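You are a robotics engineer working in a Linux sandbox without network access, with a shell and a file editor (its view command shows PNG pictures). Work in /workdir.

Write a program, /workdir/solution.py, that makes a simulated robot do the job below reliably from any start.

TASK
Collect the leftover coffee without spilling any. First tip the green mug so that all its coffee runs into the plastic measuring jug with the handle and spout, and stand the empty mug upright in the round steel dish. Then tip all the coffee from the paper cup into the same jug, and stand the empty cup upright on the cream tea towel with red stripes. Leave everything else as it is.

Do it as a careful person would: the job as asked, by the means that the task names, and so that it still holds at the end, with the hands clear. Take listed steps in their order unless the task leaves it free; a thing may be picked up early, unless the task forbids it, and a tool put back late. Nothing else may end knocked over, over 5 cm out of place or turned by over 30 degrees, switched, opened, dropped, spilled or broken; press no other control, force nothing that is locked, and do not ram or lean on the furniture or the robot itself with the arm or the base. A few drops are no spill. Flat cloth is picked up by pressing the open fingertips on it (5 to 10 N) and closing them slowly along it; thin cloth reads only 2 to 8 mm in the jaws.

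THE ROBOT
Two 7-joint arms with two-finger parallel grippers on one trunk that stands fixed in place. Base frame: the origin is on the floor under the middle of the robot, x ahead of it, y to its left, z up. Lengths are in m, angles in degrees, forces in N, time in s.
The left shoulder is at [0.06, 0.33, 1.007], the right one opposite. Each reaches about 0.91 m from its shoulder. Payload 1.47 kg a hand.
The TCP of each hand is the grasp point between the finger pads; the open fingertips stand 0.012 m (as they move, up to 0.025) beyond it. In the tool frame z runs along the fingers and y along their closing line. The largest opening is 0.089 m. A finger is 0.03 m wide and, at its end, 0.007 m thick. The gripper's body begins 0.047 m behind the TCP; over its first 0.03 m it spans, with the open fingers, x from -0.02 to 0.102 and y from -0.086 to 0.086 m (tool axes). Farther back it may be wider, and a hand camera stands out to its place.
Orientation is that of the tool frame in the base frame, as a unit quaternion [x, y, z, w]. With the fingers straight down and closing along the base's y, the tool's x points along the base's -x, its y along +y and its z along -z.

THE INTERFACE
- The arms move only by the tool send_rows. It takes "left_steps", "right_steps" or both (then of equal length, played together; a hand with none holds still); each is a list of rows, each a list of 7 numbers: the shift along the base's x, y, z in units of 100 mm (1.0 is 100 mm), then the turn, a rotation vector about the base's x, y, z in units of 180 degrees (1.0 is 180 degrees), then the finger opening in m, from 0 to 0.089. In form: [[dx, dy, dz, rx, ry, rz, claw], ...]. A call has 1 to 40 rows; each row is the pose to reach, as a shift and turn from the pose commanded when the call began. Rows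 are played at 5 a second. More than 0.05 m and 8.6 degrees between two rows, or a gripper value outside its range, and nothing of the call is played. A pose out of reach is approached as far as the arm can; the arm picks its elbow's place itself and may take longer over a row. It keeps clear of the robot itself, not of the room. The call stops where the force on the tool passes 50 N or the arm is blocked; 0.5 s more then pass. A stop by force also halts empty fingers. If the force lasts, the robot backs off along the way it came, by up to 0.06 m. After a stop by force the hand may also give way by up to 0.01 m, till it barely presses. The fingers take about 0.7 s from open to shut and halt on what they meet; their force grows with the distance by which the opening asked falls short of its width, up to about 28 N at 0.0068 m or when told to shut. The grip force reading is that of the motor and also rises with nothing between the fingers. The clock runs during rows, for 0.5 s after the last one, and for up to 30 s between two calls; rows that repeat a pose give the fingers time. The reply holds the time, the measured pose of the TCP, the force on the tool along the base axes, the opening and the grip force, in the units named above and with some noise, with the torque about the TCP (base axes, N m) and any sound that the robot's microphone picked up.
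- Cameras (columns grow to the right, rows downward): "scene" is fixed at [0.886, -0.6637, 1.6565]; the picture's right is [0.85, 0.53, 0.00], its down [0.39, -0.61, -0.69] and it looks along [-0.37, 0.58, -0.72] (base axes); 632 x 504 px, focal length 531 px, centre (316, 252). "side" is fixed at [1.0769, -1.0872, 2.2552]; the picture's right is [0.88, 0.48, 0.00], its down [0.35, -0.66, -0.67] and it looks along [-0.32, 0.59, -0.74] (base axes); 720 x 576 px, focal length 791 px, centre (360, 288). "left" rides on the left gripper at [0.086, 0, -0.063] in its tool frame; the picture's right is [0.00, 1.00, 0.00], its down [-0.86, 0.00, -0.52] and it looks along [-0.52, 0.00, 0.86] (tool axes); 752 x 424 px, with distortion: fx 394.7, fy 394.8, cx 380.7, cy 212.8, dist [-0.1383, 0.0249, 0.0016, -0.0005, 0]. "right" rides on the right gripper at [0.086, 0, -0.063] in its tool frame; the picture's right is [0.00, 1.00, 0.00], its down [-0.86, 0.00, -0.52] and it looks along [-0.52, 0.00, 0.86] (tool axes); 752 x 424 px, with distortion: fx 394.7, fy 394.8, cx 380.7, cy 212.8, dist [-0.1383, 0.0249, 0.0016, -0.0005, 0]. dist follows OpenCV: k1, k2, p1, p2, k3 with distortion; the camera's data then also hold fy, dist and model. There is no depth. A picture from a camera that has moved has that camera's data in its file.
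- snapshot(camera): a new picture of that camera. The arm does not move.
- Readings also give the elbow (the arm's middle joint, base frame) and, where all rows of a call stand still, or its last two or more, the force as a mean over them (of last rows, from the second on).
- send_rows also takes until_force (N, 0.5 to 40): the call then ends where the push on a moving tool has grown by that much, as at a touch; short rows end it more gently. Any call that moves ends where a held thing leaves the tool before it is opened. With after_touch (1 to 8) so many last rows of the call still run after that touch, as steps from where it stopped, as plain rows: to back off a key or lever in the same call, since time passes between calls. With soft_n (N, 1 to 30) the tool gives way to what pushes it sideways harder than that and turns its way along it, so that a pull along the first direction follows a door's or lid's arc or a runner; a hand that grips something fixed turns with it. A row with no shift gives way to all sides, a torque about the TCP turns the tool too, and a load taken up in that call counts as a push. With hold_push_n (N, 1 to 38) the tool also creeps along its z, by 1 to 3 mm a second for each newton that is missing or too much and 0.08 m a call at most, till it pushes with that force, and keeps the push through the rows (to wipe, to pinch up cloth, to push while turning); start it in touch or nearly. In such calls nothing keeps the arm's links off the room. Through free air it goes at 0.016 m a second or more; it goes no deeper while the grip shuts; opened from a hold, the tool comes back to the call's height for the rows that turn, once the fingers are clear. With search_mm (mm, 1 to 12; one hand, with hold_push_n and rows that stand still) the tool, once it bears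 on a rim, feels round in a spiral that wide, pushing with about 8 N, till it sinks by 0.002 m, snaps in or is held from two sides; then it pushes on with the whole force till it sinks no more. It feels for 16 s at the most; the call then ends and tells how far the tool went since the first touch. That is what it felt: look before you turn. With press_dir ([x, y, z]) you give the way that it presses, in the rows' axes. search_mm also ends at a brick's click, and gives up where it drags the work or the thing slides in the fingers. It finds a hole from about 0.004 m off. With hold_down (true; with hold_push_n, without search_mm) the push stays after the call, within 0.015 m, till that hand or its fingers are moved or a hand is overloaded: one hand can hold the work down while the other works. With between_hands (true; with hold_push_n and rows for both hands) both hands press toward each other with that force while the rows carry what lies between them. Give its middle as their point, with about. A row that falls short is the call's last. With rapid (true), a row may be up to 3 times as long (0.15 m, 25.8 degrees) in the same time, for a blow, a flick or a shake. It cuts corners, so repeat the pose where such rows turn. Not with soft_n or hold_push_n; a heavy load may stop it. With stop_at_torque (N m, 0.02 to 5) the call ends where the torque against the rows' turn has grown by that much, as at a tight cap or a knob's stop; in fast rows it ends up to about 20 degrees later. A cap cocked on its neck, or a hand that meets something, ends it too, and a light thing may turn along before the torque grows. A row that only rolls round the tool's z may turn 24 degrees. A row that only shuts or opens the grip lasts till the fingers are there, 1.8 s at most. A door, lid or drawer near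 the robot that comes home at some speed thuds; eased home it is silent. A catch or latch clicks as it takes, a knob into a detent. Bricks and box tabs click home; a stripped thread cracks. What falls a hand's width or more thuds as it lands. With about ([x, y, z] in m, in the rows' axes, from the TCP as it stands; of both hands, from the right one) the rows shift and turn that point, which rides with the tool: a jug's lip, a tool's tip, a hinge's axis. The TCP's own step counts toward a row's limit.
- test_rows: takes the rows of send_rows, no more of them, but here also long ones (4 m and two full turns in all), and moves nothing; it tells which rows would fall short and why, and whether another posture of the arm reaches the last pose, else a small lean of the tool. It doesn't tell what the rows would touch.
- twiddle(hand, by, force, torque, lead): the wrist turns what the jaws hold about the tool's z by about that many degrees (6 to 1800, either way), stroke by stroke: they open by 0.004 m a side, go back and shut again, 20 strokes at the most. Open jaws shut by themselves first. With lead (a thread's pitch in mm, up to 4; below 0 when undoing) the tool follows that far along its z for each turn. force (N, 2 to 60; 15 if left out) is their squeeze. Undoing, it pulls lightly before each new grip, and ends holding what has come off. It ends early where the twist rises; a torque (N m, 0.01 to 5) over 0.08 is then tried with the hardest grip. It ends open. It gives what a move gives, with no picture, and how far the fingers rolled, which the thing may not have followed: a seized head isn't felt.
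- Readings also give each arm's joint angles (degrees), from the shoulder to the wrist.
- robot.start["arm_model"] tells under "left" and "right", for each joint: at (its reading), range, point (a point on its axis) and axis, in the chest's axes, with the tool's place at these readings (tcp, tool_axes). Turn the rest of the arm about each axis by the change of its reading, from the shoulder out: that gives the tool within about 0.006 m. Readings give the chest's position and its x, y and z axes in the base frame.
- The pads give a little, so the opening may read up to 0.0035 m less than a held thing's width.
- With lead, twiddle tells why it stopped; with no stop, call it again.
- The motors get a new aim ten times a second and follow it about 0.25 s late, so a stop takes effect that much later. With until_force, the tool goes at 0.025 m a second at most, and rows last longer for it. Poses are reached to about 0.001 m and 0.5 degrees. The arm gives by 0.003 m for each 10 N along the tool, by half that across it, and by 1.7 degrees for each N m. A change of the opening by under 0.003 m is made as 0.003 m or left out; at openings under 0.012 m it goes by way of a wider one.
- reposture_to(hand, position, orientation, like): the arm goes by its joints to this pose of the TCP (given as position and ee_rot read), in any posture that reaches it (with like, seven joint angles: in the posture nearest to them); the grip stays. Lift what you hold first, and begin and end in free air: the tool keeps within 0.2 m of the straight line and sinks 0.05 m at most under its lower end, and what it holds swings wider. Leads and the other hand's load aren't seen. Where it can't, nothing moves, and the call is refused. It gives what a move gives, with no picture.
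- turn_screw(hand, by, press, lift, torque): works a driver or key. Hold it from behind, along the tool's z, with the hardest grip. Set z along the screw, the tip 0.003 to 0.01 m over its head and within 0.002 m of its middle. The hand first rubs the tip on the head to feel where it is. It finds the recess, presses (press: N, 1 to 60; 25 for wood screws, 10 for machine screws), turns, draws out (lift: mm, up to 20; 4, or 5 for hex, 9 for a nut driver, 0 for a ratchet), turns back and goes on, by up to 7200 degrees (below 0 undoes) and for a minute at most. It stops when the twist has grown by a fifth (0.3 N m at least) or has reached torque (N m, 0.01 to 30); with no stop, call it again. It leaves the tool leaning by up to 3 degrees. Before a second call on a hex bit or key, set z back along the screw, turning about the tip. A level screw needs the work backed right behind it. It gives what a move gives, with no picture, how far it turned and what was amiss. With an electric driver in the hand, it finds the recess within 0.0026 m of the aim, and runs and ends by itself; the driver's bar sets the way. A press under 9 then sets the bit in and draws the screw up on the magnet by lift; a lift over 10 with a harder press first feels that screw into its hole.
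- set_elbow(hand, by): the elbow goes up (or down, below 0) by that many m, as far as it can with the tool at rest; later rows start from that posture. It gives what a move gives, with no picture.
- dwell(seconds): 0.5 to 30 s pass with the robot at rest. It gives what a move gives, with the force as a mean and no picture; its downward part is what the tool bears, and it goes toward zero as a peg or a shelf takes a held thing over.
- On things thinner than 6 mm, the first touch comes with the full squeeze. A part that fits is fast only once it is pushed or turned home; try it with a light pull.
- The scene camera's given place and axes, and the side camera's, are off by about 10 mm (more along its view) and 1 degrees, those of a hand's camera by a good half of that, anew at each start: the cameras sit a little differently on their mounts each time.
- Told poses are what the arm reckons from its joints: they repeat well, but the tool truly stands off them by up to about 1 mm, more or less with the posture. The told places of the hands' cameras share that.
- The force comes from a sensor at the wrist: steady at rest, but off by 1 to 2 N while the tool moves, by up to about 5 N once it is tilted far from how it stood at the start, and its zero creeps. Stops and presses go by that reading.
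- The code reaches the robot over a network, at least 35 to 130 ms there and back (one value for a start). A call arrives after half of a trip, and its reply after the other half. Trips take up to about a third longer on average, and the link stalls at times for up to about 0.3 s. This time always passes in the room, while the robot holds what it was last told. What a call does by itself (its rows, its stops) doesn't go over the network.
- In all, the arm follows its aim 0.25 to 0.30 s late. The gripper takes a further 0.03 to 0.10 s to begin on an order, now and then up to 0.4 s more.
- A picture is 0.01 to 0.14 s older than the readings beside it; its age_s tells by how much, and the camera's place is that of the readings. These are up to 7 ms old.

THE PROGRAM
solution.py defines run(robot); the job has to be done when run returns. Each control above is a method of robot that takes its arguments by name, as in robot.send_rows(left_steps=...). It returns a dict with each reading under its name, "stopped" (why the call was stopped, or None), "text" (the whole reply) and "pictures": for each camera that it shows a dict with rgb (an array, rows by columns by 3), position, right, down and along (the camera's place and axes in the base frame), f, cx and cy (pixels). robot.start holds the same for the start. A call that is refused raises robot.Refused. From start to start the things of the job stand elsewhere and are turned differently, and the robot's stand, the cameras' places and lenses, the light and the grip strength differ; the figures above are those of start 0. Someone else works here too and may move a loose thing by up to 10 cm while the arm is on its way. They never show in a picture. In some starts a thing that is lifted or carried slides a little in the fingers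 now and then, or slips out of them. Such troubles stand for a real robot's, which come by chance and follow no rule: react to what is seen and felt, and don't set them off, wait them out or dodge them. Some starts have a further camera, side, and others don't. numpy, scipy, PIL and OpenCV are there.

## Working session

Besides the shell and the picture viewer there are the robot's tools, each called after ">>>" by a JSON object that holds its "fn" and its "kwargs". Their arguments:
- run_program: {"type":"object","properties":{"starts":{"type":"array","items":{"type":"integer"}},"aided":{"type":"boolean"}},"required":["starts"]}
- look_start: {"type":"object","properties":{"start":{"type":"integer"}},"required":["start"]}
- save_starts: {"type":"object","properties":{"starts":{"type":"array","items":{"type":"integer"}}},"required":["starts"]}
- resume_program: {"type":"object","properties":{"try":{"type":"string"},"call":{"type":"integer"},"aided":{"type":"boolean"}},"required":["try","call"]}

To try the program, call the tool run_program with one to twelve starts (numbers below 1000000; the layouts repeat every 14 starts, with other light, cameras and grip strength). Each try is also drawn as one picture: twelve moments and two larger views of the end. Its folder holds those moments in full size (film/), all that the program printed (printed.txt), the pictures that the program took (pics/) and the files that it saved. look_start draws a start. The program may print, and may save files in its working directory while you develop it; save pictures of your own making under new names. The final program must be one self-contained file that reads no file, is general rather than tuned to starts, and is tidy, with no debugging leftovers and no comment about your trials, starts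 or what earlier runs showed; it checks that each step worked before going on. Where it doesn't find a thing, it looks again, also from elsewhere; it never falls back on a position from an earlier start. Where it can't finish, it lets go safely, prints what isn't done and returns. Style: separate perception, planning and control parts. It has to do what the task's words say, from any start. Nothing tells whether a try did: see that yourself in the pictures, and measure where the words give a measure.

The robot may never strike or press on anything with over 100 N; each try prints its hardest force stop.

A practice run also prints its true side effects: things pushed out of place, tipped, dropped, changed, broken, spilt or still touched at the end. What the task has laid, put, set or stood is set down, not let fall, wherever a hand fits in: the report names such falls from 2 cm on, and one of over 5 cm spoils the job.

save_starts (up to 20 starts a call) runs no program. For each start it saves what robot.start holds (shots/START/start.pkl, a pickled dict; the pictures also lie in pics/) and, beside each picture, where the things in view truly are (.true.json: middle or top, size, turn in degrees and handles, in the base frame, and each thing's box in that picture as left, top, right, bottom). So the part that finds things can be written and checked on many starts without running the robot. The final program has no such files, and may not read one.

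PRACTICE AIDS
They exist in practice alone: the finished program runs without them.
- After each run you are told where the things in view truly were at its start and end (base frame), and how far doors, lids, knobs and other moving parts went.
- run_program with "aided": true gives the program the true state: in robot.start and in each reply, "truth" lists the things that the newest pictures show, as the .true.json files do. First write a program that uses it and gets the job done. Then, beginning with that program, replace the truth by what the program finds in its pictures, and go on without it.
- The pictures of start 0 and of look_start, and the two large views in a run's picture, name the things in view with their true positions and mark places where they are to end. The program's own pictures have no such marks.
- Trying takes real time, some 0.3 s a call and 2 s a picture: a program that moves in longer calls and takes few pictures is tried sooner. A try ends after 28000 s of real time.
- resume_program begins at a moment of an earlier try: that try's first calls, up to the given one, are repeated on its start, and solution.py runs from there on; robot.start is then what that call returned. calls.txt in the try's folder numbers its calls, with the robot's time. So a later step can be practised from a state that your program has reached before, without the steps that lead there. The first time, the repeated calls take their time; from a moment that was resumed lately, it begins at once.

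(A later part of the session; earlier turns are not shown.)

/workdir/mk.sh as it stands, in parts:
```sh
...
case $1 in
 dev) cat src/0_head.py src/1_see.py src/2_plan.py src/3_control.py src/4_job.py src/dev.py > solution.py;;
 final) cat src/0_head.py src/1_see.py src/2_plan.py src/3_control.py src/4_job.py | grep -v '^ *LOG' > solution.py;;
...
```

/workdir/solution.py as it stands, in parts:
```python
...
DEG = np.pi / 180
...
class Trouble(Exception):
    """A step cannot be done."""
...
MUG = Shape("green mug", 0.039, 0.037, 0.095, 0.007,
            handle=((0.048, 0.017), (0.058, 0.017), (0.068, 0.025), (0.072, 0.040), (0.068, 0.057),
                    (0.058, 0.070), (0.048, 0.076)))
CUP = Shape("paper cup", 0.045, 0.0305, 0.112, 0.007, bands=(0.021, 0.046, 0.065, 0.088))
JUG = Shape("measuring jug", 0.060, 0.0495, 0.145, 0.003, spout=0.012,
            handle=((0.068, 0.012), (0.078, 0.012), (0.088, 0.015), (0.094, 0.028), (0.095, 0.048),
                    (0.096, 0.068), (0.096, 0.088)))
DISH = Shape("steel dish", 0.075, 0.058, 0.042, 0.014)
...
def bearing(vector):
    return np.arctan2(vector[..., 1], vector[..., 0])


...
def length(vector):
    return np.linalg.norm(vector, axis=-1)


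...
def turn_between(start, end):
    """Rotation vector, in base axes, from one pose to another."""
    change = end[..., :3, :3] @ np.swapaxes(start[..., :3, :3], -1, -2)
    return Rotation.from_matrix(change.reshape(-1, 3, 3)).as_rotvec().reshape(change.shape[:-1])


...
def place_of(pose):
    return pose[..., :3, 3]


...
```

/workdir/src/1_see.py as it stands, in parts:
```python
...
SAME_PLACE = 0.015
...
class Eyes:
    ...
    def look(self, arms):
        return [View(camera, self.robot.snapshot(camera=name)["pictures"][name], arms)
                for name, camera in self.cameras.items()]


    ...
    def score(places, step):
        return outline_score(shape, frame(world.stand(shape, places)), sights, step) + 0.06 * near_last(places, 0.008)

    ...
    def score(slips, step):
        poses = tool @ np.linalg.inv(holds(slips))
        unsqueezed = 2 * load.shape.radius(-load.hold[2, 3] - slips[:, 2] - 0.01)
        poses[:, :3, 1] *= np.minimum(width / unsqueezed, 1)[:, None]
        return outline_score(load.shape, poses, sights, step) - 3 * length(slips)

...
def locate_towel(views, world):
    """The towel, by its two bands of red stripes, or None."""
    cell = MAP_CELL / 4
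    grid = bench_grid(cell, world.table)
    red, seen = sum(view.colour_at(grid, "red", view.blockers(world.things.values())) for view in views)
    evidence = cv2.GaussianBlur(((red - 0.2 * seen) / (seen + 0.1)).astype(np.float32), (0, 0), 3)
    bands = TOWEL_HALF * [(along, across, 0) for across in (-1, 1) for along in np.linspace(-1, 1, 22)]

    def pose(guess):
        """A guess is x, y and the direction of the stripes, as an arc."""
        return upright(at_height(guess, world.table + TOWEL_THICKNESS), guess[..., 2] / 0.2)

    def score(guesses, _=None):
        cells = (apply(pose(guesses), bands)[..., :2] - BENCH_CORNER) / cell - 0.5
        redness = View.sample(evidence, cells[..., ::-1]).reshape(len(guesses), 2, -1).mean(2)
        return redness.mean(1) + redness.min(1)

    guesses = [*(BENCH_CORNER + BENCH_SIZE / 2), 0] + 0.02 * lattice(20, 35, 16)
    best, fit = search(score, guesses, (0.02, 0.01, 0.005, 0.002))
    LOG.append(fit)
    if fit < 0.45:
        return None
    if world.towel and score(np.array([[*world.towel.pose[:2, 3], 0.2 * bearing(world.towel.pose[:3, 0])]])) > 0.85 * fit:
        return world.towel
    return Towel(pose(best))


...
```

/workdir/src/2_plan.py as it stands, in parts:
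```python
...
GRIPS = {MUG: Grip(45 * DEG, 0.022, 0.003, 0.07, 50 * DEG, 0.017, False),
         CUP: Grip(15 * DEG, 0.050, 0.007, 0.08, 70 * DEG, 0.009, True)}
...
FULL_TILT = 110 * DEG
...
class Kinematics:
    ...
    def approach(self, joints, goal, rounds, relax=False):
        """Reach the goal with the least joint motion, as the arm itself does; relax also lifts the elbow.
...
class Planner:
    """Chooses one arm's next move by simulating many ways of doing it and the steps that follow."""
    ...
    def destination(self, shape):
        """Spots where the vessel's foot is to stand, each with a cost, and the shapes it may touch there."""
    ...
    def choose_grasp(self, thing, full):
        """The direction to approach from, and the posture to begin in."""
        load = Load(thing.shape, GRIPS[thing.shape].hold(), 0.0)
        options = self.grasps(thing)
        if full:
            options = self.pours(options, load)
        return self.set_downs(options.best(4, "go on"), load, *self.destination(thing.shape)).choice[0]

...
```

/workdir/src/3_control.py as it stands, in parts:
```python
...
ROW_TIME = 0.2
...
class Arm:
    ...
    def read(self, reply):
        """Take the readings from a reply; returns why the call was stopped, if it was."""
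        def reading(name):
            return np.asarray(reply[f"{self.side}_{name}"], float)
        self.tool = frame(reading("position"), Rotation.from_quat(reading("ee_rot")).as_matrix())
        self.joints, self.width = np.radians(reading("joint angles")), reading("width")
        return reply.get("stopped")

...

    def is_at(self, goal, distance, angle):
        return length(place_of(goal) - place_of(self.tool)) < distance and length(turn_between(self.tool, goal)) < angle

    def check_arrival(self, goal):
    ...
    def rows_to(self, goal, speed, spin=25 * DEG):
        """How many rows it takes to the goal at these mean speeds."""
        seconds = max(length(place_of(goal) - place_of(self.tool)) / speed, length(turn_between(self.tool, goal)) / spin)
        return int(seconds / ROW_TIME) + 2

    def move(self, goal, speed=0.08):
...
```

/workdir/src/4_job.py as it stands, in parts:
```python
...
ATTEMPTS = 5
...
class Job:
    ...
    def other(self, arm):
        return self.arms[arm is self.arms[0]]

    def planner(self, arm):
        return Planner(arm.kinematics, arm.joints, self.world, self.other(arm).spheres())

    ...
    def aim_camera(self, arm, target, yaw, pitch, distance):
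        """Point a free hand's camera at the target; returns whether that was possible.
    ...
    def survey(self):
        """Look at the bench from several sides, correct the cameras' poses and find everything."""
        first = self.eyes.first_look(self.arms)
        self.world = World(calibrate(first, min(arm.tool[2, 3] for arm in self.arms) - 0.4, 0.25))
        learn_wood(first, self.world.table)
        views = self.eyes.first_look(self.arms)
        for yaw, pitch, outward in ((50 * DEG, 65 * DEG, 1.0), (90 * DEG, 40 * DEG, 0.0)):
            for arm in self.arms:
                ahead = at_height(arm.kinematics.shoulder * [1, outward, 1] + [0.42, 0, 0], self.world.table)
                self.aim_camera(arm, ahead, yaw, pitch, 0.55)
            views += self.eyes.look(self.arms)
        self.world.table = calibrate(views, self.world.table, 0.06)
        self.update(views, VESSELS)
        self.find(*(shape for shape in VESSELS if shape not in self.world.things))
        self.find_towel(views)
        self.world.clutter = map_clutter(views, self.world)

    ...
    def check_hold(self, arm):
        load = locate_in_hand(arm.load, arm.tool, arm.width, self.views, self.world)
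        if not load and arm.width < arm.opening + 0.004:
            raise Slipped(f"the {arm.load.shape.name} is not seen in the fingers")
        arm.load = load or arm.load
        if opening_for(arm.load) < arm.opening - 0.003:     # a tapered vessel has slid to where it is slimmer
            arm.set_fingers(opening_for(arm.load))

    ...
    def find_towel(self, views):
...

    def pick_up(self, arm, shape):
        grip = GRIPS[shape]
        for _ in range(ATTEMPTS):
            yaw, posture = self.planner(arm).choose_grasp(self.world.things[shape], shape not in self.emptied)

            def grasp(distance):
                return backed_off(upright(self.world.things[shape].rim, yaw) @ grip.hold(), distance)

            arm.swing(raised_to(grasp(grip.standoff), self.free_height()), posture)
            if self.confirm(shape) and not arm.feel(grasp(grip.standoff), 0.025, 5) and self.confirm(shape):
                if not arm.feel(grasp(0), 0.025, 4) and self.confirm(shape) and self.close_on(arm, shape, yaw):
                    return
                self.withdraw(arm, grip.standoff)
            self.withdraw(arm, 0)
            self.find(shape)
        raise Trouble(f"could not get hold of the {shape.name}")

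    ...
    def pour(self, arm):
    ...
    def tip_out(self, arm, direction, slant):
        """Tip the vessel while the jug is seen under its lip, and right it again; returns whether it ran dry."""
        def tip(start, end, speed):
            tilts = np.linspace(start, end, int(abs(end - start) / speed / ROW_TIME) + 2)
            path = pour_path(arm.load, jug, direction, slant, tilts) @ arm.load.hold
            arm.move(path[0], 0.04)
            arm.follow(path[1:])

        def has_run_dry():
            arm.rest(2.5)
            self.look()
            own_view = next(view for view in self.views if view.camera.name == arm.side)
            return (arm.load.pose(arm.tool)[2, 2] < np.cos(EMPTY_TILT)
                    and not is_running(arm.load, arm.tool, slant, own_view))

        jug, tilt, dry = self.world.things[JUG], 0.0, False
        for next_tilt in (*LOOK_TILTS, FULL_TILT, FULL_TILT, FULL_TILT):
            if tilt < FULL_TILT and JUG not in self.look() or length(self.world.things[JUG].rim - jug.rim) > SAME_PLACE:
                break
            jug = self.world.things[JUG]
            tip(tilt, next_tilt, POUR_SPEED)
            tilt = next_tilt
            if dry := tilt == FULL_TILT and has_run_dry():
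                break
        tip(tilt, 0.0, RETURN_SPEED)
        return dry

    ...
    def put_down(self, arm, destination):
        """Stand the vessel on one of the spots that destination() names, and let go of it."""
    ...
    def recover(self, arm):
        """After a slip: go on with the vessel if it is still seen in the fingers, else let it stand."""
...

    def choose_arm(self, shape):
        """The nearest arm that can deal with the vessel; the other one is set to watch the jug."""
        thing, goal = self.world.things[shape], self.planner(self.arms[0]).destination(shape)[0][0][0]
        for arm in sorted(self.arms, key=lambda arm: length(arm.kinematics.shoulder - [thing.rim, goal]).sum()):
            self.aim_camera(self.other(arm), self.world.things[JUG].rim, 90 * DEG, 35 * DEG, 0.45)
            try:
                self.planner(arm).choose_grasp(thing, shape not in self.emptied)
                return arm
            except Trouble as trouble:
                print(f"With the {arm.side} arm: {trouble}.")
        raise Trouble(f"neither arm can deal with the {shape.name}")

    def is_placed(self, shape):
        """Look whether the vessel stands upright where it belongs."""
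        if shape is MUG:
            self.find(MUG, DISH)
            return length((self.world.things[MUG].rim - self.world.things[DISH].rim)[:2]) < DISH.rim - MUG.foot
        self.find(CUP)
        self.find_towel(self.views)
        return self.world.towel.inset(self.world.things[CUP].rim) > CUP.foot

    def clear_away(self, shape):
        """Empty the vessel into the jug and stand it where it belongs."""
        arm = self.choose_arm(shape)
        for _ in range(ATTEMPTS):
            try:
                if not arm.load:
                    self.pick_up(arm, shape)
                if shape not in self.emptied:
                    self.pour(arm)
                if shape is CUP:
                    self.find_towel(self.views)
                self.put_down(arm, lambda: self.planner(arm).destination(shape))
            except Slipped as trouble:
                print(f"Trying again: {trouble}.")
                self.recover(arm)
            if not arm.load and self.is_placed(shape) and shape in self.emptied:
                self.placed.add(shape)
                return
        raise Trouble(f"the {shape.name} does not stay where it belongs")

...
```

>>> {"fn": "run_program", "kwargs": {"starts": [101,102,103,104,105,106,107,108], "aided": true}}

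```text
start 101: the program ran to its end; ended at 256 s after 177 calls; force stops 0; side effects: none; picture: runs/009_start101/film.png
truly, at the start (base frame, m): mug middle [0.414, 0.223, 0.807], turned 82.0 degrees; measuring jug middle [0.509, -0.059, 0.832], turned 11.0 degrees; parts dish top [0.453, 0.541, 0.774], turned 60.0 degrees; paper cup middle [0.561, -0.473, 0.816], turned -67.0 degrees; striped linen tea towel middle [0.841, 0.05, 0.761], its own corners [[0.631, 0.355, 0.761], [0.634, -0.245, 0.761], [1.057, -0.248, 0.761], [1.053, 0.351, 0.762]], 100% lying open
truly, at the end (base frame, m): mug middle [0.445, 0.554, 0.821], turned 132.0 degrees; measuring jug middle [0.509, -0.059, 0.832], turned 11.0 degrees; parts dish top [0.453, 0.541, 0.774], turned 60.0 degrees; paper cup middle [0.776, 0.051, 0.817], turned -30.0 degrees; striped linen tea towel middle [0.841, 0.05, 0.761], its own corners [[0.631, 0.355, 0.761], [0.634, -0.245, 0.761], [1.057, -0.248, 0.761], [1.054, 0.351, 0.762]], 100% lying open; tare key middle [0.676, 0.416, 0.777], slid to -0.0 (shut 0.0, open 0.002); white slider pen middle [0.74, -0.346, 0.769], turned -92.0 degrees; steel carabiner middle [0.669, -0.329, 0.767], turned -82.0 degrees; blue slider pen middle [0.766, -0.35, 0.769], turned -87.0 degrees; carabiner gate middle [0.656, -0.33, 0.767], turned to -0.0 degrees (shut 0.0, open 32.0); orange slider pen middle [0.713, -0.352, 0.769], turned -86.0 degrees; white pen thumb slider middle [0.74, -0.356, 0.776], slid to 0.0 (shut 0.0, open 0.008); blue pen thumb slider middle [0.766, -0.36, 0.776], slid to 0.0 (shut 0.0, open 0.008); orange pen thumb slider middle [0.714, -0.362, 0.776], slid to 0.0 (shut 0.0, open 0.008); turntable key middle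 [0.816, -0.368, 0.777], slid to -0.0 (shut 0.0, open 0.002); steel parts dish middle [0.453, 0.541, 0.781], turned 60.0 degrees
truly, parts that move: tare key slides from 0 (shut) to 2 (open) mm: -0 at the start, -0 to -0 on the way, -0 at the end; scale power key slides from 0 (shut) to 2 (open) mm: -0 at the start, -0 to -0 on the way, -0 at the end; gauge zero key slides from 0 (shut) to 2 (open) mm: -0 at the start, -0 to -0 on the way, -0 at the end; gauge power key slides from 0 (shut) to 2 (open) mm: -0 at the start, -0 to -0 on the way, -0 at the end; fob light button slides from 0 (shut) to 2 (open) mm: -0 at the start, -0 to -0 on the way, -0 at the end; carabiner gate turns from 0 (shut) to 32 (open) degrees: -0 at the start, -0 to -0 on the way, -0 at the end; orange pen thumb slider slides from 0 (shut) to 8 (open) mm: 0 at the start, 0 to 0 on the way, 0 at the end; white pen thumb slider slides from 0 (shut) to 8 (open) mm: 0 at the start, 0 to 0 on the way, 0 at the end
Done.
cpu 85 s, calls 177, clock 254

start 102: the program ran to its end; ended at 247 s after 178 calls; force stops 0; side effects: none; picture: runs/009_start102/film.png
truly, at the start (base frame, m): mug middle [0.479, 0.18, 0.807], turned 20.0 degrees; measuring jug middle [0.472, -0.034, 0.832], turned 99.0 degrees; parts dish top [0.471, 0.445, 0.774], turned 128.0 degrees; paper cup middle [0.521, -0.398, 0.816], turned 179.0 degrees; striped linen tea towel middle [0.841, 0.1, 0.761], its own corners [[0.631, 0.405, 0.761], [0.634, -0.195, 0.761], [1.056, -0.199, 0.761], [1.054, 0.401, 0.762]], 100% lying open
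truly, at the end (base frame, m): mug middle [0.469, 0.458, 0.821], turned 103.0 degrees; measuring jug middle [0.472, -0.034, 0.832], turned 99.0 degrees; parts dish top [0.471, 0.445, 0.774], turned 128.0 degrees; paper cup middle [0.774, 0.102, 0.817], turned 154.0 degrees; striped linen tea towel middle [0.841, 0.1, 0.761], its own corners [[0.631, 0.405, 0.761], [0.634, -0.195, 0.761], [1.056, -0.199, 0.761], [1.054, 0.401, 0.762]], 100% lying open; steel parts dish middle [0.471, 0.445, 0.781], turned 128.0 degrees; white slider pen middle [0.74, -0.296, 0.769], turned -92.0 degrees; steel carabiner middle [0.669, -0.279, 0.767], turned -82.0 degrees; blue slider pen middle [0.766, -0.3, 0.769], turned -87.0 degrees; carabiner gate middle [0.656, -0.28, 0.767], turned to -0.0 degrees (shut 0.0, open 32.0); orange slider pen middle [0.713, -0.302, 0.769], turned -86.0 degrees; tare key middle [0.676, 0.466, 0.777], slid to -0.0 (shut 0.0, open 0.002); turntable key middle [0.816, -0.318, 0.777], slid to -0.0 (shut 0.0, open 0.002); capsule cap middle [0.67, -0.347, 0.802], turned -90.0 degrees; turntable platter middle [0.898, -0.318, 0.792], turned to -0.0 degrees (shut 0.0, open 360.0); felt tray middle [0.715, -0.332, 0.768], turned -90.0 degrees
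truly, parts that move: tare key slides from 0 (shut) to 2 (open) mm: -0 at the start, -0 to -0 on the way, -0 at the end; scale power key slides from 0 (shut) to 2 (open) mm: -0 at the start, -0 to -0 on the way, -0 at the end; gauge zero key slides from 0 (shut) to 2 (open) mm: -0 at the start, -0 to -0 on the way, -0 at the end; fob light button slides from 0 (shut) to 2 (open) mm: -0 at the start, -0 to -0 on the way, -0 at the end; carabiner gate turns from 0 (shut) to 32 (open) degrees: -0 at the start, -0 to -0 on the way, -0 at the end; orange pen thumb slider slides from 0 (shut) to 8 (open) mm: 0 at the start, 0 to 0 on the way, 0 at the end; white pen thumb slider slides from 0 (shut) to 8 (open) mm: 0 at the start, 0 to 0 on the way, 0 at the end; lifting lever turns from 0 (shut) to 38 (open) degrees: -0 at the start, -0 to -0 on the way, -0 at the end
Done.
cpu 81 s, calls 178, clock 245

start 103: the program ran to its end; ended at 258 s after 177 calls; force stops 0; side effects: none; picture: runs/009_start103/film.png
truly, at the start (base frame, m): mug middle [0.451, 0.189, 0.807], turned 166.0 degrees; measuring jug middle [0.467, 0.033, 0.832], turned -90.0 degrees; parts dish top [0.493, 0.461, 0.774], turned -82.0 degrees; paper cup middle [0.523, -0.428, 0.816], turned 100.0 degrees; striped linen tea towel middle [0.841, 0.05, 0.761], its own corners [[0.631, 0.355, 0.761], [0.634, -0.245, 0.761], [1.056, -0.249, 0.761], [1.054, 0.351, 0.762]], 100% lying open
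truly, at the end (base frame, m): mug middle [0.481, 0.45, 0.821], turned -156.0 degrees; measuring jug middle [0.467, 0.033, 0.832], turned -90.0 degrees; parts dish top [0.493, 0.461, 0.774], turned -82.0 degrees; paper cup middle [0.835, 0.054, 0.817], turned 83.0 degrees; striped linen tea towel middle [0.841, 0.05, 0.761], its own corners [[0.631, 0.355, 0.761], [0.634, -0.245, 0.761], [1.056, -0.249, 0.761], [1.054, 0.351, 0.762]], 100% lying open; steel parts dish middle [0.493, 0.461, 0.781], turned -82.0 degrees; tare key middle [0.676, 0.416, 0.777], slid to -0.0 (shut 0.0, open 0.002); scale power key middle [0.68, 0.484, 0.777], slid to -0.0 (shut 0.0, open 0.002); show case lid middle [1.127, -0.02, 0.79], turned to -0.0 degrees (shut 0.0, open 100.0); pocket scale middle [0.722, 0.448, 0.769], turned -93.0 degrees; white slider pen middle [0.74, -0.346, 0.769], turned -92.0 degrees; blue slider pen middle [0.766, -0.35, 0.769], turned -87.0 degrees; steel carabiner middle [0.669, -0.329, 0.767], turned -82.0 degrees; show case middle [1.128, -0.02, 0.773], turned -90.0 degrees; orange slider pen middle [0.713, -0.352, 0.769], turned -86.0 degrees; carabiner gate middle [0.656, -0.33, 0.767], turned to -0.0 degrees (shut 0.0, open 32.0)
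truly, parts that move: tare key slides from 0 (shut) to 2 (open) mm: -0 at the start, -0 to -0 on the way, -0 at the end; scale power key slides from 0 (shut) to 2 (open) mm: -0 at the start, -0 to -0 on the way, -0 at the end; gauge zero key slides from 0 (shut) to 2 (open) mm: -0 at the start, -0 to -0 on the way, -0 at the end; gauge power key slides from 0 (shut) to 2 (open) mm: -0 at the start, -0 to -0 on the way, -0 at the end; fob light button slides from 0 (shut) to 2 (open) mm: -0 at the start, -0 to -0 on the way, -0 at the end; carabiner gate turns from 0 (shut) to 32 (open) degrees: -0 at the start, -0 to -0 on the way, -0 at the end; orange pen thumb slider slides from 0 (shut) to 8 (open) mm: 0 at the start, 0 to 0 on the way, 0 at the end; caliper slider slides from 0 (shut) to 150 (open) mm: -0 at the start, -0 to -0 on the way, -0 at the end
   TRUTH mug [0.483 0.451 0.825] -> [0.481 0.45  0.821] yaw -156.0 tilt 0 call 90 ['put_down', 'stand_clear', 'release', 'set_fingers']
Done.
cpu 81 s, calls 177, clock 255

start 104: the program ran to its end; ended at 247 s after 175 calls; force stops 0; side effects: none; picture: runs/009_start104/film.png
truly, at the start (base frame, m): mug middle [0.537, 0.269, 0.807], turned 121.0 degrees; measuring jug middle [0.511, -0.112, 0.832], turned 130.0 degrees; parts dish top [0.527, 0.542, 0.774], turned 1.0 degrees; paper cup middle [0.497, -0.428, 0.816], turned -92.0 degrees; striped linen tea towel middle [0.841, 0.05, 0.761], its own corners [[0.631, 0.355, 0.761], [0.634, -0.245, 0.761], [1.057, -0.248, 0.761], [1.053, 0.351, 0.762]], 100% lying open
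truly, at the end (base frame, m): mug middle [0.52, 0.546, 0.821], turned 145.0 degrees; measuring jug middle [0.511, -0.112, 0.832], turned 130.0 degrees; parts dish top [0.527, 0.542, 0.774], turned 1.0 degrees; paper cup middle [0.705, -0.013, 0.817], turned -83.0 degrees; striped linen tea towel middle [0.841, 0.05, 0.761], its own corners [[0.631, 0.355, 0.761], [0.634, -0.245, 0.761], [1.057, -0.248, 0.761], [1.053, 0.351, 0.762]], 100% lying open; steel carabiner middle [0.669, -0.329, 0.767], turned -82.0 degrees; carabiner gate middle [0.656, -0.33, 0.767], turned to -0.0 degrees (shut 0.0, open 32.0); white slider pen middle [0.74, -0.346, 0.769], turned -92.0 degrees; orange slider pen middle [0.713, -0.352, 0.769], turned -86.0 degrees; blue slider pen middle [0.766, -0.35, 0.769], turned -87.0 degrees; capsule cap middle [0.67, -0.397, 0.802], turned -90.0 degrees; turntable key middle [0.816, -0.368, 0.777], slid to -0.0 (shut 0.0, open 0.002); felt tray middle [0.715, -0.382, 0.768], turned -90.0 degrees; pill capsule middle [0.67, -0.397, 0.782], turned -90.0 degrees; turntable platter middle [0.898, -0.368, 0.792], turned to -0.0 degrees (shut 0.0, open 360.0); tare key middle [0.676, 0.416, 0.777], slid to -0.0 (shut 0.0, open 0.002)
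truly, parts that move: tare key slides from 0 (shut) to 2 (open) mm: -0 at the start, -0 to -0 on the way, -0 at the end; scale power key slides from 0 (shut) to 2 (open) mm: -0 at the start, -0 to -0 on the way, -0 at the end; gauge zero key slides from 0 (shut) to 2 (open) mm: -0 at the start, -0 to -0 on the way, -0 at the end; gauge power key slides from 0 (shut) to 2 (open) mm: -0 at the start, -0 to -0 on the way, -0 at the end; fob light button slides from 0 (shut) to 2 (open) mm: -0 at the start, -0 to -0 on the way, -0 at the end; carabiner gate turns from 0 (shut) to 32 (open) degrees: -0 at the start, -0 to -0 on the way, -0 at the end; orange pen thumb slider slides from 0 (shut) to 8 (open) mm: 0 at the start, 0 to 0 on the way, 0 at the end; white pen thumb slider slides from 0 (shut) to 8 (open) mm: 0 at the start, 0 to 0 on the way, 0 at the end
   TRUTH paper cup [ 0.708 -0.013  0.818] -> [ 0.705 -0.013  0.817] yaw -83.0 tilt 0 call 165 ['put_down', 'stand_clear', 'release', 'set_fingers']
Done.
cpu 81 s, calls 175, clock 245

start 105: the program ran to its end; ended at 257 s after 174 calls; force stops 0; side effects: none; picture: runs/009_start105/film.png
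truly, at the start (base frame, m): mug middle [0.383, 0.119, 0.807], turned 99.0 degrees; measuring jug middle [0.442, -0.144, 0.832], turned 3.0 degrees; parts dish top [0.429, 0.527, 0.774], turned 138.0 degrees; paper cup middle [0.497, -0.454, 0.816], turned 148.0 degrees; striped linen tea towel middle [0.791, 0.05, 0.761], its own corners [[0.581, 0.355, 0.761], [0.584, -0.245, 0.761], [1.007, -0.248, 0.761], [1.003, 0.351, 0.762]], 100% lying open
truly, at the end (base frame, m): mug middle [0.425, 0.532, 0.821], turned 129.0 degrees; measuring jug middle [0.442, -0.144, 0.832], turned 3.0 degrees; parts dish top [0.429, 0.527, 0.774], turned 138.0 degrees; paper cup middle [0.715, 0.052, 0.817], turned -145.0 degrees; striped linen tea towel middle [0.791, 0.05, 0.761], its own corners [[0.581, 0.355, 0.761], [0.584, -0.245, 0.761], [1.007, -0.248, 0.761], [1.003, 0.351, 0.762]], 100% lying open; white slider pen middle [0.69, -0.346, 0.769], turned -92.0 degrees; blue slider pen middle [0.716, -0.35, 0.769], turned -87.0 degrees; steel carabiner middle [0.619, -0.329, 0.767], turned -82.0 degrees; carabiner gate middle [0.606, -0.33, 0.767], turned to -0.0 degrees (shut 0.0, open 32.0); white pen thumb slider middle [0.69, -0.356, 0.776], slid to 0.0 (shut 0.0, open 0.008); orange slider pen middle [0.663, -0.352, 0.769], turned -86.0 degrees; orange pen thumb slider middle [0.664, -0.362, 0.776], slid to 0.0 (shut 0.0, open 0.008); turntable key middle [0.766, -0.368, 0.777], slid to -0.0 (shut 0.0, open 0.002); turntable platter middle [0.848, -0.368, 0.792], turned to -0.0 degrees (shut 0.0, open 360.0); show case lid middle [1.077, -0.02, 0.79], turned to -0.0 degrees (shut 0.0, open 100.0); capsule cap middle [0.62, -0.397, 0.802], turned -90.0 degrees
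truly, parts that move: tare key slides from 0 (shut) to 2 (open) mm: -0 at the start, -0 to -0 on the way, -0 at the end; scale power key slides from 0 (shut) to 2 (open) mm: -0 at the start, -0 to -0 on the way, -0 at the end; gauge zero key slides from 0 (shut) to 2 (open) mm: -0 at the start, -0 to -0 on the way, -0 at the end; gauge power key slides from 0 (shut) to 2 (open) mm: -0 at the start, -0 to -0 on the way, -0 at the end; contact arm turns from 0 (shut) to 78 (open) degrees: -0 at the start, -0 to -0 on the way, -0 at the end; lifting lever turns from 0 (shut) to 38 (open) degrees: -0 at the start, -0 to -0 on the way, -0 at the end; fob light button slides from 0 (shut) to 2 (open) mm: -0 at the start, -0 to -0 on the way, -0 at the end; carabiner gate turns from 0 (shut) to 32 (open) degrees: -0 at the start, -0 to -0 on the way, -0 at the end
Done.
cpu 80 s, calls 174, clock 254

start 106: the program ran to its end; ended at 252 s after 172 calls; force stops 0; side effects: none; picture: runs/009_start106/film.png
truly, at the start (base frame, m): mug middle [0.492, 0.195, 0.807], turned -128.0 degrees; measuring jug middle [0.446, -0.056, 0.832], turned -124.0 degrees; parts dish top [0.512, 0.465, 0.774], turned 26.0 degrees; paper cup middle [0.425, -0.356, 0.816], turned -28.0 degrees; striped linen tea towel middle [0.841, 0.05, 0.761], its own corners [[0.631, 0.355, 0.761], [0.634, -0.245, 0.761], [1.056, -0.249, 0.761], [1.054, 0.351, 0.762]], 100% lying open
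truly, at the end (base frame, m): mug middle [0.513, 0.449, 0.821], turned -90.0 degrees; measuring jug middle [0.446, -0.056, 0.832], turned -124.0 degrees; parts dish top [0.512, 0.465, 0.774], turned 26.0 degrees; paper cup middle [0.828, 0.055, 0.817], turned -77.0 degrees; striped linen tea towel middle [0.841, 0.05, 0.761], its own corners [[0.631, 0.355, 0.761], [0.634, -0.245, 0.761], [1.056, -0.249, 0.761], [1.054, 0.351, 0.762]], 100% lying open; steel parts dish middle [0.512, 0.465, 0.781], turned 26.0 degrees; tare key middle [0.676, 0.416, 0.777], slid to -0.0 (shut 0.0, open 0.002); white slider pen middle [0.74, -0.346, 0.769], turned -92.0 degrees; blue slider pen middle [0.766, -0.35, 0.769], turned -87.0 degrees; show case lid middle [1.127, -0.02, 0.79], turned to -0.0 degrees (shut 0.0, open 100.0); steel carabiner middle [0.669, -0.329, 0.767], turned -82.0 degrees; orange slider pen middle [0.713, -0.352, 0.769], turned -86.0 degrees; blue pen thumb slider middle [0.766, -0.36, 0.776], slid to 0.0 (shut 0.0, open 0.008); carabiner gate middle [0.656, -0.33, 0.767], turned to -0.0 degrees (shut 0.0, open 32.0); show case middle [1.128, -0.02, 0.773], turned -90.0 degrees; scale power key middle [0.68, 0.484, 0.777], slid to -0.0 (shut 0.0, open 0.002)
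truly, parts that move: tare key slides from 0 (shut) to 2 (open) mm: -0 at the start, -0 to -0 on the way, -0 at the end; scale power key slides from 0 (shut) to 2 (open) mm: -0 at the start, -0 to -0 on the way, -0 at the end; gauge zero key slides from 0 (shut) to 2 (open) mm: -0 at the start, -0 to -0 on the way, -0 at the end; gauge power key slides from 0 (shut) to 2 (open) mm: -0 at the start, -0 to -0 on the way, -0 at the end; fob light button slides from 0 (shut) to 2 (open) mm: -0 at the start, -0 to -0 on the way, -0 at the end; carabiner gate turns from 0 (shut) to 32 (open) degrees: -0 at the start, -0 to -0 on the way, -0 at the end; orange pen thumb slider slides from 0 (shut) to 8 (open) mm: 0 at the start, 0 to 0 on the way, 0 at the end; white pen thumb slider slides from 0 (shut) to 8 (open) mm: 0 at the start, 0 to 0 on the way, 0 at the end
Done.
cpu 82 s, calls 172, clock 250

start 107: the program ran to its end; ended at 265 s after 176 calls; force stops 0; side effects: none; picture: runs/009_start107/film.png
truly, at the start (base frame, m): mug middle [0.382, 0.148, 0.807], turned -13.0 degrees; measuring jug middle [0.416, -0.152, 0.832], turned -9.0 degrees; parts dish top [0.414, 0.441, 0.774], turned 23.0 degrees; paper cup middle [0.507, -0.505, 0.816], turned 164.0 degrees; striped linen tea towel middle [0.791, 0.05, 0.761], its own corners [[0.581, 0.355, 0.761], [0.584, -0.245, 0.761], [1.006, -0.249, 0.761], [1.004, 0.351, 0.762]], 100% lying open
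truly, at the end (base frame, m): mug middle [0.422, 0.439, 0.821], turned 68.0 degrees; measuring jug middle [0.416, -0.152, 0.832], turned -9.0 degrees; paper cup middle [0.716, 0.051, 0.817], turned -156.0 degrees; striped linen tea towel middle [0.791, 0.05, 0.761], its own corners [[0.581, 0.355, 0.761], [0.584, -0.245, 0.761], [1.006, -0.249, 0.761], [1.004, 0.351, 0.762]], 100% lying open; white slider pen middle [0.69, -0.346, 0.769], turned -92.0 degrees; blue slider pen middle [0.716, -0.35, 0.769], turned -87.0 degrees; steel carabiner middle [0.619, -0.329, 0.767], turned -82.0 degrees; carabiner gate middle [0.606, -0.33, 0.767], turned to -0.0 degrees (shut 0.0, open 32.0); white pen thumb slider middle [0.69, -0.356, 0.776], slid to 0.0 (shut 0.0, open 0.008); orange slider pen middle [0.663, -0.352, 0.769], turned -86.0 degrees; blue pen thumb slider middle [0.716, -0.36, 0.776], slid to 0.0 (shut 0.0, open 0.008); orange pen thumb slider middle [0.664, -0.362, 0.776], slid to 0.0 (shut 0.0, open 0.008); steel parts dish middle [0.414, 0.441, 0.781], turned 23.0 degrees; turntable key middle [0.766, -0.368, 0.777], slid to -0.0 (shut 0.0, open 0.002); turntable platter middle [0.848, -0.368, 0.792], turned to -0.0 degrees (shut 0.0, open 360.0); show case lid middle [1.077, -0.02, 0.79], turned to -0.0 degrees (shut 0.0, open 100.0)
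truly, parts that move: tare key slides from 0 (shut) to 2 (open) mm: -0 at the start, -0 to -0 on the way, -0 at the end; scale power key slides from 0 (shut) to 2 (open) mm: -0 at the start, -0 to -0 on the way, -0 at the end; gauge zero key slides from 0 (shut) to 2 (open) mm: -0 at the start, -0 to -0 on the way, -0 at the end; gauge power key slides from 0 (shut) to 2 (open) mm: -0 at the start, -0 to -0 on the way, -0 at the end; contact arm turns from 0 (shut) to 78 (open) degrees: -0 at the start, -0 to -0 on the way, -0 at the end; lifting lever turns from 0 (shut) to 38 (open) degrees: -0 at the start, -0 to -0 on the way, -0 at the end; fob light button slides from 0 (shut) to 2 (open) mm: -0 at the start, -0 to -0 on the way, -0 at the end; carabiner gate turns from 0 (shut) to 32 (open) degrees: -0 at the start, -0 to -0 on the way, -0 at the end
   TRUTH mug [0.42  0.445 0.823] -> [0.422 0.439 0.821] yaw 68.0 tilt 0 call 88 ['put_down', 'stand_clear', 'release', 'set_fingers']
Done.
cpu 81 s, calls 176, clock 262

start 108: the program ran to its end; ended at 268 s after 177 calls; force stops 0; side effects: none; picture: runs/009_start108/film.png
truly, at the start (base frame, m): mug middle [0.51, 0.17, 0.807], turned -133.0 degrees; measuring jug middle [0.524, -0.114, 0.832], turned -82.0 degrees; parts dish top [0.505, 0.509, 0.774], turned 108.0 degrees; paper cup middle [0.421, -0.359, 0.816], turned 53.0 degrees; striped linen tea towel middle [0.841, 0.05, 0.761], its own corners [[0.631, 0.355, 0.761], [0.634, -0.245, 0.761], [1.056, -0.249, 0.761], [1.054, 0.351, 0.762]], 100% lying open
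truly, at the end (base frame, m): mug middle [0.507, 0.494, 0.821], turned -100.0 degrees; measuring jug middle [0.524, -0.114, 0.832], turned -82.0 degrees; parts dish top [0.505, 0.509, 0.774], turned 108.0 degrees; paper cup middle [0.71, -0.009, 0.817], turned 40.0 degrees; striped linen tea towel middle [0.841, 0.05, 0.761], its own corners [[0.631, 0.355, 0.761], [0.634, -0.245, 0.761], [1.056, -0.249, 0.761], [1.054, 0.351, 0.762]], 100% lying open; steel carabiner middle [0.669, -0.329, 0.767], turned -82.0 degrees; carabiner gate middle [0.656, -0.33, 0.767], turned to -0.0 degrees (shut 0.0, open 32.0); white slider pen middle [0.74, -0.346, 0.769], turned -92.0 degrees; orange slider pen middle [0.713, -0.352, 0.769], turned -86.0 degrees; blue slider pen middle [0.766, -0.35, 0.769], turned -87.0 degrees; capsule cap middle [0.67, -0.397, 0.802], turned -90.0 degrees; turntable key middle [0.816, -0.368, 0.777], slid to -0.0 (shut 0.0, open 0.002); felt tray middle [0.715, -0.382, 0.768], turned -90.0 degrees; pill capsule middle [0.67, -0.397, 0.782], turned -90.0 degrees; tare key middle [0.676, 0.416, 0.777], slid to -0.0 (shut 0.0, open 0.002); turntable platter middle [0.898, -0.368, 0.792], turned to -0.0 degrees (shut 0.0, open 360.0)
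truly, parts that move: tare key slides from 0 (shut) to 2 (open) mm: -0 at the start, -0 to -0 on the way, -0 at the end; scale power key slides from 0 (shut) to 2 (open) mm: -0 at the start, -0 to -0 on the way, -0 at the end; gauge zero key slides from 0 (shut) to 2 (open) mm: -0 at the start, -0 to -0 on the way, -0 at the end; gauge power key slides from 0 (shut) to 2 (open) mm: -0 at the start, -0 to -0 on the way, -0 at the end; fob light button slides from 0 (shut) to 2 (open) mm: -0 at the start, -0 to -0 on the way, -0 at the end; carabiner gate turns from 0 (shut) to 32 (open) degrees: -0 at the start, -0 to -0 on the way, -0 at the end; orange pen thumb slider slides from 0 (shut) to 8 (open) mm: 0 at the start, 0 to 0 on the way, 0 at the end; white pen thumb slider slides from 0 (shut) to 8 (open) mm: 0 at the start, 0 to 0 on the way, 0 at the end
   TRUTH mug [0.507 0.496 0.825] -> [0.507 0.494 0.821] yaw -100.0 tilt 0 call 90 ['put_down', 'stand_clear', 'release', 'set_fingers']
Done.
cpu 81 s, calls 177, clock 265
```

```bash
cd /workdir; cat > sl.py <<'E'
import sys,re,glob,os,numpy as np
for d in sys.argv[1:]:
    t=open(d+'/trace.txt').read()
    sl=np.array([[float(x) for x in m] for m in re.findall(r'slip\((-?\d+),(-?\d+),(-?\d+)\|(-?\d+)\)',t)])
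    er=np.array([[float(x) for x in m] for m in re.findall(r'err\((-?\d+),(-?\d+),(-?\d+)\|(-?\d+)\)',t)]).reshape(-1,4)
    cams=sorted({f.split('_')[-1][:-4] for f in glob.glob(d+'/pics/*.png')})
    e={k:max([int(x) for x in re.findall(k+r' e(\d+)',t)] or [-1]) for k in('mug','jug','cup','ish')}
    f={k:min([int(x) for x in re.findall(k+r' [^|]*?f(\d+)',t) if x!='42'] or [-1]) for k in('mug','jug','cup','ish')}
    print(d[5:],len(cams),'slip',sl.min(0).astype(int),sl.max(0).astype(int),'err',np.abs(er).max(0).astype(int) if len(er) else '',list(e.values()),list(f.values()))
E
python3 sl.py runs/008* runs/009*; ls shots | head -30 | tr '\n' ' '; for s in shots/*; do ls $s $s/pics 2>/dev/null | grep -c side; done | tr '\n' ' '
```

```text
008_start10 4 slip [ -1  -2 -24  -9] [ 7  2  8 15] err [3 5 3 3] [5, 2, 2, 3] [65, 63, 57, 62]
008_start12 4 slip [ 0 -1 -2 -2] [2 1 1 2] err [1 2 2 2] [5, 2, 2, 4] [62, 64, 67, 62]
008_start13 4 slip [-2 -1 -3 -2] [5 0 2 5] err [5 2 2 2] [5, 2, 3, 5] [71, 63, 67, 62]
008_start18 4 slip [ -3  -1 -11  -9] [ 3  0 13  3] err [4 1 2 3] [4, 2, 4, 5] [69, 63, 65, 63]
008_start3 4 slip [-2 -1 -1 -4] [1 0 2 2] err [3 3 2 3] [2, 2, 1, 3] [65, 65, 66, 62]
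008_start9 4 slip [-2 -2 -2 -3] [4 1 2 5] err [2 2 2 2] [6, 2, 3, 4] [66, 64, 70, 62]
009_start101 4 slip [-1 -1 -2 -2] [4 0 0 2] err [3 1 1 2] [6, 1, 2, 3] [65, 67, 71, 62]
009_start102 4 slip [-2  0 -5  0] [5 1 5 8] err [3 2 6 2] [2, 2, 2, 2] [69, 65, 67, 64]
009_start103 4 slip [-1 -1 -2 -4] [2 1 4 6] err [5 2 5 5] [4, 2, 1, 7] [55, 63, 64, 62]
009_start104 4 slip [-1 -1 -8 -1] [3 2 0 4] err [3 2 1 1] [5, 2, 6, 4] [66, 62, 71, 62]
009_start105 4 slip [ 0 -1 -2 -2] [6 1 1 2] err [3 2 2 2] [5, 2, 3, 3] [64, 62, 67, 62]
009_start106 4 slip [ 0 -1 -2 -2] [3 0 2 1] err [3 1 3 2] [3, 2, 2, 3] [70, 63, 65, 65]
009_start107 4 slip [ 0 -1 -4 -2] [4 1 2 5] err [3 2 3 2] [7, 4, 3, 6] [63, 62, 56, 62]
009_start108 4 slip [-1 -1 -1 -2] [2 2 0 4] err [2 3 2 4] [3, 1, 2, 2] [62, 65, 58, 62]
0 1 10 11 12 13 14 15 16 17 18 19 2 3 4 5 6 7 8 9 3 3 3 3 3 3 3 3 3 3 3 3 3 3 3 3 3 3 3 3 
```

```bash
cd /workdir; cat t_plan.py; cat off.py; awk 'length>120{print FILENAME": "FNR": "length}' src/[0-4]*.py
```

```text
import sys,time,pickle
exec(open('src/0_head.py').read()+open('src/2_plan.py').read())
from bk import truth,start
np.set_printoptions(precision=2,suppress=True,linewidth=170)
def world_of(T):
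    w=World(0.76)
    for sh,n,off in((MUG,'mug',0.019),(JUG,'measuring jug',0.015),(CUP,'paper cup',0)):
        y=T[n]['yaw']*DEG; w.things[sh]=Thing(sh,at_height(np.array(T[n]['centre'])-off*heading(y),0.76+sh.height),y)
    w.things[DISH]=Thing(DISH,at_height(T['parts dish']['top'],0.76+DISH.height))
    m=np.array(T['striped linen tea towel']['centre']); w.towel=Towel(frame(m))
    X,Y=np.meshgrid(np.arange(100)*.01+.2,np.arange(180)*.01-.9,indexing='ij')
    w.clutter=np.where((X>m[0]-0.21)&((np.abs(Y-m[1])>0.3)|(X>m[0]+0.21)),0.08,0)+0.2*(Y<-0.74)
    return w
def sim(s,w,verbose=True):
    st=start(s); K={k:Kinematics(st,k) for k in SIDES}; q={k:np.radians(st[k+'_joint angles']) for k in SIDES}
    def P(k):
        o=SIDES[k=='left']; return Planner(K[k],q[k],w,K[o].spheres(q[o][None])[0])
    def view(k,*a):
        v=P(k).choose_views(*a); q[k]=v[0][1]
        if verbose>1: print('  view',k,len(v),place_of(v[0][0]),np.degrees(q[k]).round())
    for k,sg in (('left',1),('right',-1)): view(k,np.array([0.5,sg*0.3,0.76]),0,75*DEG,0.5)
    out=[]
    for sh,k,o,sg in((MUG,'left','right',1),(CUP,'right','left',-1)):
        view(o,w.things[JUG].rim,sg*90*DEG,35*DEG,0.45)
        t=time.time(); p=P(k); load=Load(sh,GRIPS[sh].hold(),0.)
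        g=p.grasps(w.things[sh]); n1=len(g.cost); g.choice=[(c,i) for i,c in enumerate(g.choice)]
        yaw,qq=p.choose_grasp(w.things[sh],True); t=time.time()-t
        i=[i for (c,i) in g.choice if abs(c[0]-yaw)<1e-6 and np.allclose(c[1],qq)][0]
        load.handle=g.handle[i]; q[k]=g.joints[i]; tool=g.vessel[i]@load.hold
        p=P(k); d,sl=p.choose_pour(load,tool); o2=p.pours(p.holding(load,tool),load); j=o2.choice.index((d,sl))
        q[k]=o2.joints[j]; tool=o2.vessel[j]@load.hold; p=P(k); o3=p.set_downs(p.holding(load,tool),load,*p.destination(sh))
        if verbose: print(s,sh.name,'t%.0f'%t,'n',n1,'yaw %.0f handle %.0f c %.1f'%(yaw/DEG,wrap(load.handle)/DEG,g.cost[i]),np.degrees(qq).round(),'| pour %.0f %.0f c %.1f'%(wrap(d)/DEG,sl/DEG,o2.cost[j]),np.degrees(q[k]).round(),'| set %.0f'%(wrap(o3.choice[0][0])/DEG),o3.choice[0][1],'c %.1f'%o3.cost[0],np.degrees(o3.joints[0]).round(),flush=True)
        out.append((g.cost[i],o2.cost[j],o3.cost[0]))
        w.things[sh]=Thing(sh,o3.choice[0][1]+sh.height*UP,o3.choice[0][0]+load.handle)
        a=raised_to(backed_off(upright(w.things[sh].rim,o3.choice[0][0])@load.hold,0.07),1.02); q[k]=K[k].approach(o3.joints,a[None],20)[0][0]
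    return out
if __name__=='__main__':
    for s in map(int,sys.argv[1:]):
        try: sim(s,world_of(truth(s)),2 if s==0 else 1)
        except Trouble as e: print(s,'TROUBLE',e)
import sys,time,pickle,glob,os,json
exec(compile(open('/workdir/src/0_head.py').read(),'head','exec')); exec(compile(open('/workdir/src/1_see.py').read(),'/workdir/src/1_see.py','exec')); exec(compile(open('/workdir/src/2_plan.py').read(),'plan','exec'))
from mont import mont
np.set_printoptions(precision=2,suppress=True,linewidth=190)
SH={s.name:s for s in (MUG,CUP,JUG,DISH)}
NAMES={MUG:('mug',0.019),JUG:('measuring jug',0.015),CUP:('paper cup',0),DISH:('parts dish',0)}
class FArm:
    def __init__(s,K,d):
        s.K=K; s.side=d['side']; s.tool=d['tool']; s.joints=d['joints']; s.width=d.get('width',.089); s.load=d['load'] and Load(SH[d['load'][0]],d['load'][1],d['load'][2])
    def spheres(s): return s.K.spheres(s.joints[None])[0]
class Run:
    def __init__(s,d):
        s.d=d; s.log=L=pickle.load(open(d+'/log.pkl','rb')); st=L[0]; s.K={k:Kinematics(st,k) for k in SIDES}
        s.cams={n:Camera(n) for n in st['pictures']}
        files=sorted(f for f in glob.glob(d+'/pics/*.png') if not os.path.basename(f).startswith('000'))
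        arms=[dict(side=k,tool=frame(st[k+'_position'],Rotation.from_quat(st[k+'_ee_rot']).as_matrix()),joints=np.radians(st[k+'_joint angles']),load=None) for k in SIDES]
        s.looks=[dict(stack=['start'],arms=arms,truth=dict(st['truth']),n=0,pics=[(n,p,f'{d}/pics/000_{n}.png') for n,p in st['pictures'].items()])]
        k=0; prev=None
        for e in L[1:]:
            if e['call']=='snapshot':
                n,p=list(e['pictures'].items())[0]
                if prev!='snapshot' or n in [x[0] for x in s.looks[-1]['pics']]: s.looks.append(dict(stack=e['stack'],arms=e['arms'],truth=dict(s.looks[-1]['truth']),pics=[],n=e['n'],world=e.get('world')))
                assert files[k].endswith(n+'.png'); s.looks[-1]['pics'].append((n,p,files[k])); s.looks[-1]['truth'].update(e['truth']); k+=1
            prev=e['call']
    def arms(s,k): return [FArm(s.K[a['side']],a) for a in s.looks[k]['arms']]
    def views(s,k,skip=()):
        A=s.arms(k); return [View(s.cams[n],dict(p,rgb=cv2.imread(f)[...,::-1]),A) for n,p,f in s.looks[k]['pics'] if n not in skip]
    def true(s,k,shape):
        n,off=NAMES[shape]; t=s.looks[k]['truth'].get(n)
        if t is None: return None
        if shape is DISH: return Thing(DISH,at_height(t['top'],0.76+DISH.height))
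        y=t['yaw']*DEG if off else 0.
        return Thing(shape,at_height(np.array(t['centre'])-off*heading(y),t['foot_top_z'][1]),y)
    def calibrate(s,skip=(),cache=True):
        f=s.d+'/calib.pkl'
        if cache and os.path.exists(f):
            s.table,c=pickle.load(open(f,'rb'))
            for n in c: s.cams[n].correction=c[n]
            learn_wood(s.views(0),s.table); return
        V=s.views(0,skip); z0=min(v.told[2,3] for v in V)-0.45; t=time.time()
        z1=calibrate(V,z0,0.25); t1=time.time()-t
        V=s.views(0,skip)+s.views(1,skip)+s.views(2,skip)
        s.table=calibrate(V,z1,0.06); s.V=V; learn_wood(s.views(0),s.table)
        print(s.d,'z %.3f %.4f %.4f'%(z0,z1,s.table),'t %.1f %.1f'%(t1,time.time()-t),' '.join('%s %s'%(n,np.r_[c.correction[:3]*1000,c.correction[3:]/DEG].round(1)) for n,c in s.cams.items()))
        print('    pairs',' '.join('%d-%d:%d'%(i,j,len(V[i].matches[V[j]][0])) for i in range(len(V)) for j in range(i) if V[i].matches.get(V[j])))
        if not skip: pickle.dump((s.table,{n:c.correction for n,c in s.cams.items()}),open(f,'wb'))
src/1_see.py: 399: 122
src/3_control.py: 61: 121
```

```bash
cd /workdir; cp -r src /tmp/src_v1; python3 - <<'E'
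import re
def sub(f,a,b):
    t=open(f).read(); assert t.count(a)==1,(f,a,t.count(a)); open(f,'w').write(t.replace(a,b))
J='src/4_job.py'
sub(J,'''    def pick_up(self, arm, shape):
        grip = GRIPS[shape]
        for _ in range(ATTEMPTS):
            yaw, posture = self.planner(arm).choose_grasp(self.world.things[shape], shape not in self.emptied)

''','''    def choose_approach(self, shape):
        """The nearest arm that can deal with the vessel, with its approach; the other one is set to watch the jug."""
        thing = self.world.things[shape]
        way = np.array([thing.rim, self.world.things[DISH].rim if shape is MUG else place_of(self.world.towel.pose)])
        for arm in sorted(self.arms, key=lambda arm: length(way - arm.kinematics.shoulder).sum()):
            self.aim_camera(self.other(arm), self.world.things[JUG].rim, 90 * DEG, 35 * DEG, 0.45)
            try:
                return arm, *self.planner(arm).choose_grasp(thing, shape not in self.emptied)
            except Trouble as trouble:
                print(f"With the {arm.side} arm: {trouble}.")
        raise Trouble(f"neither arm can deal with the {shape.name}")

    def pick_up(self, shape):
        """Take hold of the vessel, looking before each part of the approach."""
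        grip = GRIPS[shape]
        for _ in range(ATTEMPTS):
            arm, yaw, posture = self.choose_approach(shape)

''')
t=open(J).read()
a=t.index('    def choose_arm(self, shape):'); b=t.index('    def is_placed(self, shape):')
open(J,'w').write(t[:a]+t[b:])
sub(J,'''        arm = self.choose_arm(shape)
        for _ in range(ATTEMPTS):
            try:
                if not arm.load:
                    self.pick_up(arm, shape)
                if shape not in self.emptied:
                    self.pour(arm)
                if shape is CUP:
                    self.find_towel(self.views)
                self.put_down(arm, lambda: self.planner(arm).destination(shape))
            except Slipped as trouble:
                print(f"Trying again: {trouble}.")
                self.recover(arm)
            if not arm.load and self.is_placed(shape) and shape in self.emptied:
''','''        for _ in range(ATTEMPTS):
            try:
                if not self.carrier():
                    self.pick_up(shape)
                if shape not in self.emptied:
                    self.pour(self.carrier())
                if shape is CUP:
                    self.find_towel(self.views)
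                self.put_down(self.carrier(), Planner.destination)
            except Slipped as trouble:
                print(f"Trying again: {trouble}.")
                self.recover(self.carrier())
            if not self.carrier() and self.is_placed(shape) and shape in self.emptied:
''')
sub(J,'''    def planner(self, arm):
''','''    def carrier(self):
        """The arm that holds a vessel, if one does."""
        return next((arm for arm in self.arms if arm.load), None)

    def planner(self, arm):
''')
sub(J,'''            if tilt < FULL_TILT and JUG not in self.look() or length(self.world.things[JUG].rim - jug.rim) > SAME_PLACE:
                break
''','''            if JUG not in self.look() or length(self.world.things[JUG].rim - jug.rim) > SAME_PLACE:
                break
''')
sub(J,'''            if dry := tilt == FULL_TILT and has_run_dry():
                break
''','''            dry = tilt == FULL_TILT and has_run_dry()
            if dry:
                break
''')
sub(J,'''        for arm in self.arms:
            if arm.load:
                self.check_hold(arm)
''','''        if self.carrier():
            self.check_hold(self.carrier())
''')
sub('src/3_control.py','''        seconds = max(length(place_of(goal) - place_of(self.tool)) / speed, length(turn_between(self.tool, goal)) / spin)
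        return int(seconds / ROW_TIME) + 2
''','''        distance, angle = self.way_to(goal)
        return int(max(distance / speed, angle / spin) / ROW_TIME) + 2
''')
sub('src/3_control.py','''    def is_at(self, goal, distance, angle):
        return length(place_of(goal) - place_of(self.tool)) < distance and length(turn_between(self.tool, goal)) < angle
''','''    def way_to(self, goal):
        """The distance and the angle from the tool to a pose."""
        return np.array([length(place_of(goal) - place_of(self.tool)), length(turn_between(self.tool, goal))])

    def is_at(self, goal, distance, angle):
        return all(self.way_to(goal) < [distance, angle])
''')
sub('src/1_see.py','''    if world.towel and score(np.array([[*world.towel.pose[:2, 3], 0.2 * bearing(world.towel.pose[:3, 0])]])) > 0.85 * fit:
        return world.towel
''','''    if world.towel:
        last = [*world.towel.pose[:2, 3], 0.2 * bearing(world.towel.pose[:3, 0])]
        if score(np.array([last])) > 0.85 * fit:
            return world.towel
''')
E
grep -n "destination\|spare_spots\|origins" src/*.py
```

```text
src/2_plan.py:325:    def destination(self, shape):
src/2_plan.py:334:    def spare_spots(self, origin):
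src/2_plan.py:358:        return self.set_downs(options.best(4, "go on"), load, *self.destination(thing.shape)).choice[0]
src/2_plan.py:363:        return self.set_downs(options.best(3, "go on"), load, *self.destination(load.shape)).choice[0]
src/4_job.py:25:        self.origins = {}
src/4_job.py:188:        self.origins.setdefault(shape, at_height(thing.rim, self.world.table))
src/4_job.py:249:    def put_down(self, arm, destination):
src/4_job.py:250:        """Stand the vessel on one of the spots that destination() names, and let go of it."""
src/4_job.py:251:        shape, support = arm.load.shape, destination()[1]
src/4_job.py:254:            yaw, chosen = self.planner(arm).choose_set_down(arm.load, arm.tool, *destination())
src/4_job.py:257:                spot = min((spot for spot, _ in destination()[0]), key=lambda spot: length(spot - chosen))
src/4_job.py:321:                self.put_down(self.carrier(), Planner.destination)
src/4_job.py:345:                    origin = self.origins[arm.load.shape]
src/4_job.py:346:                    self.put_down(arm, lambda: self.planner(arm).spare_spots(origin))
```

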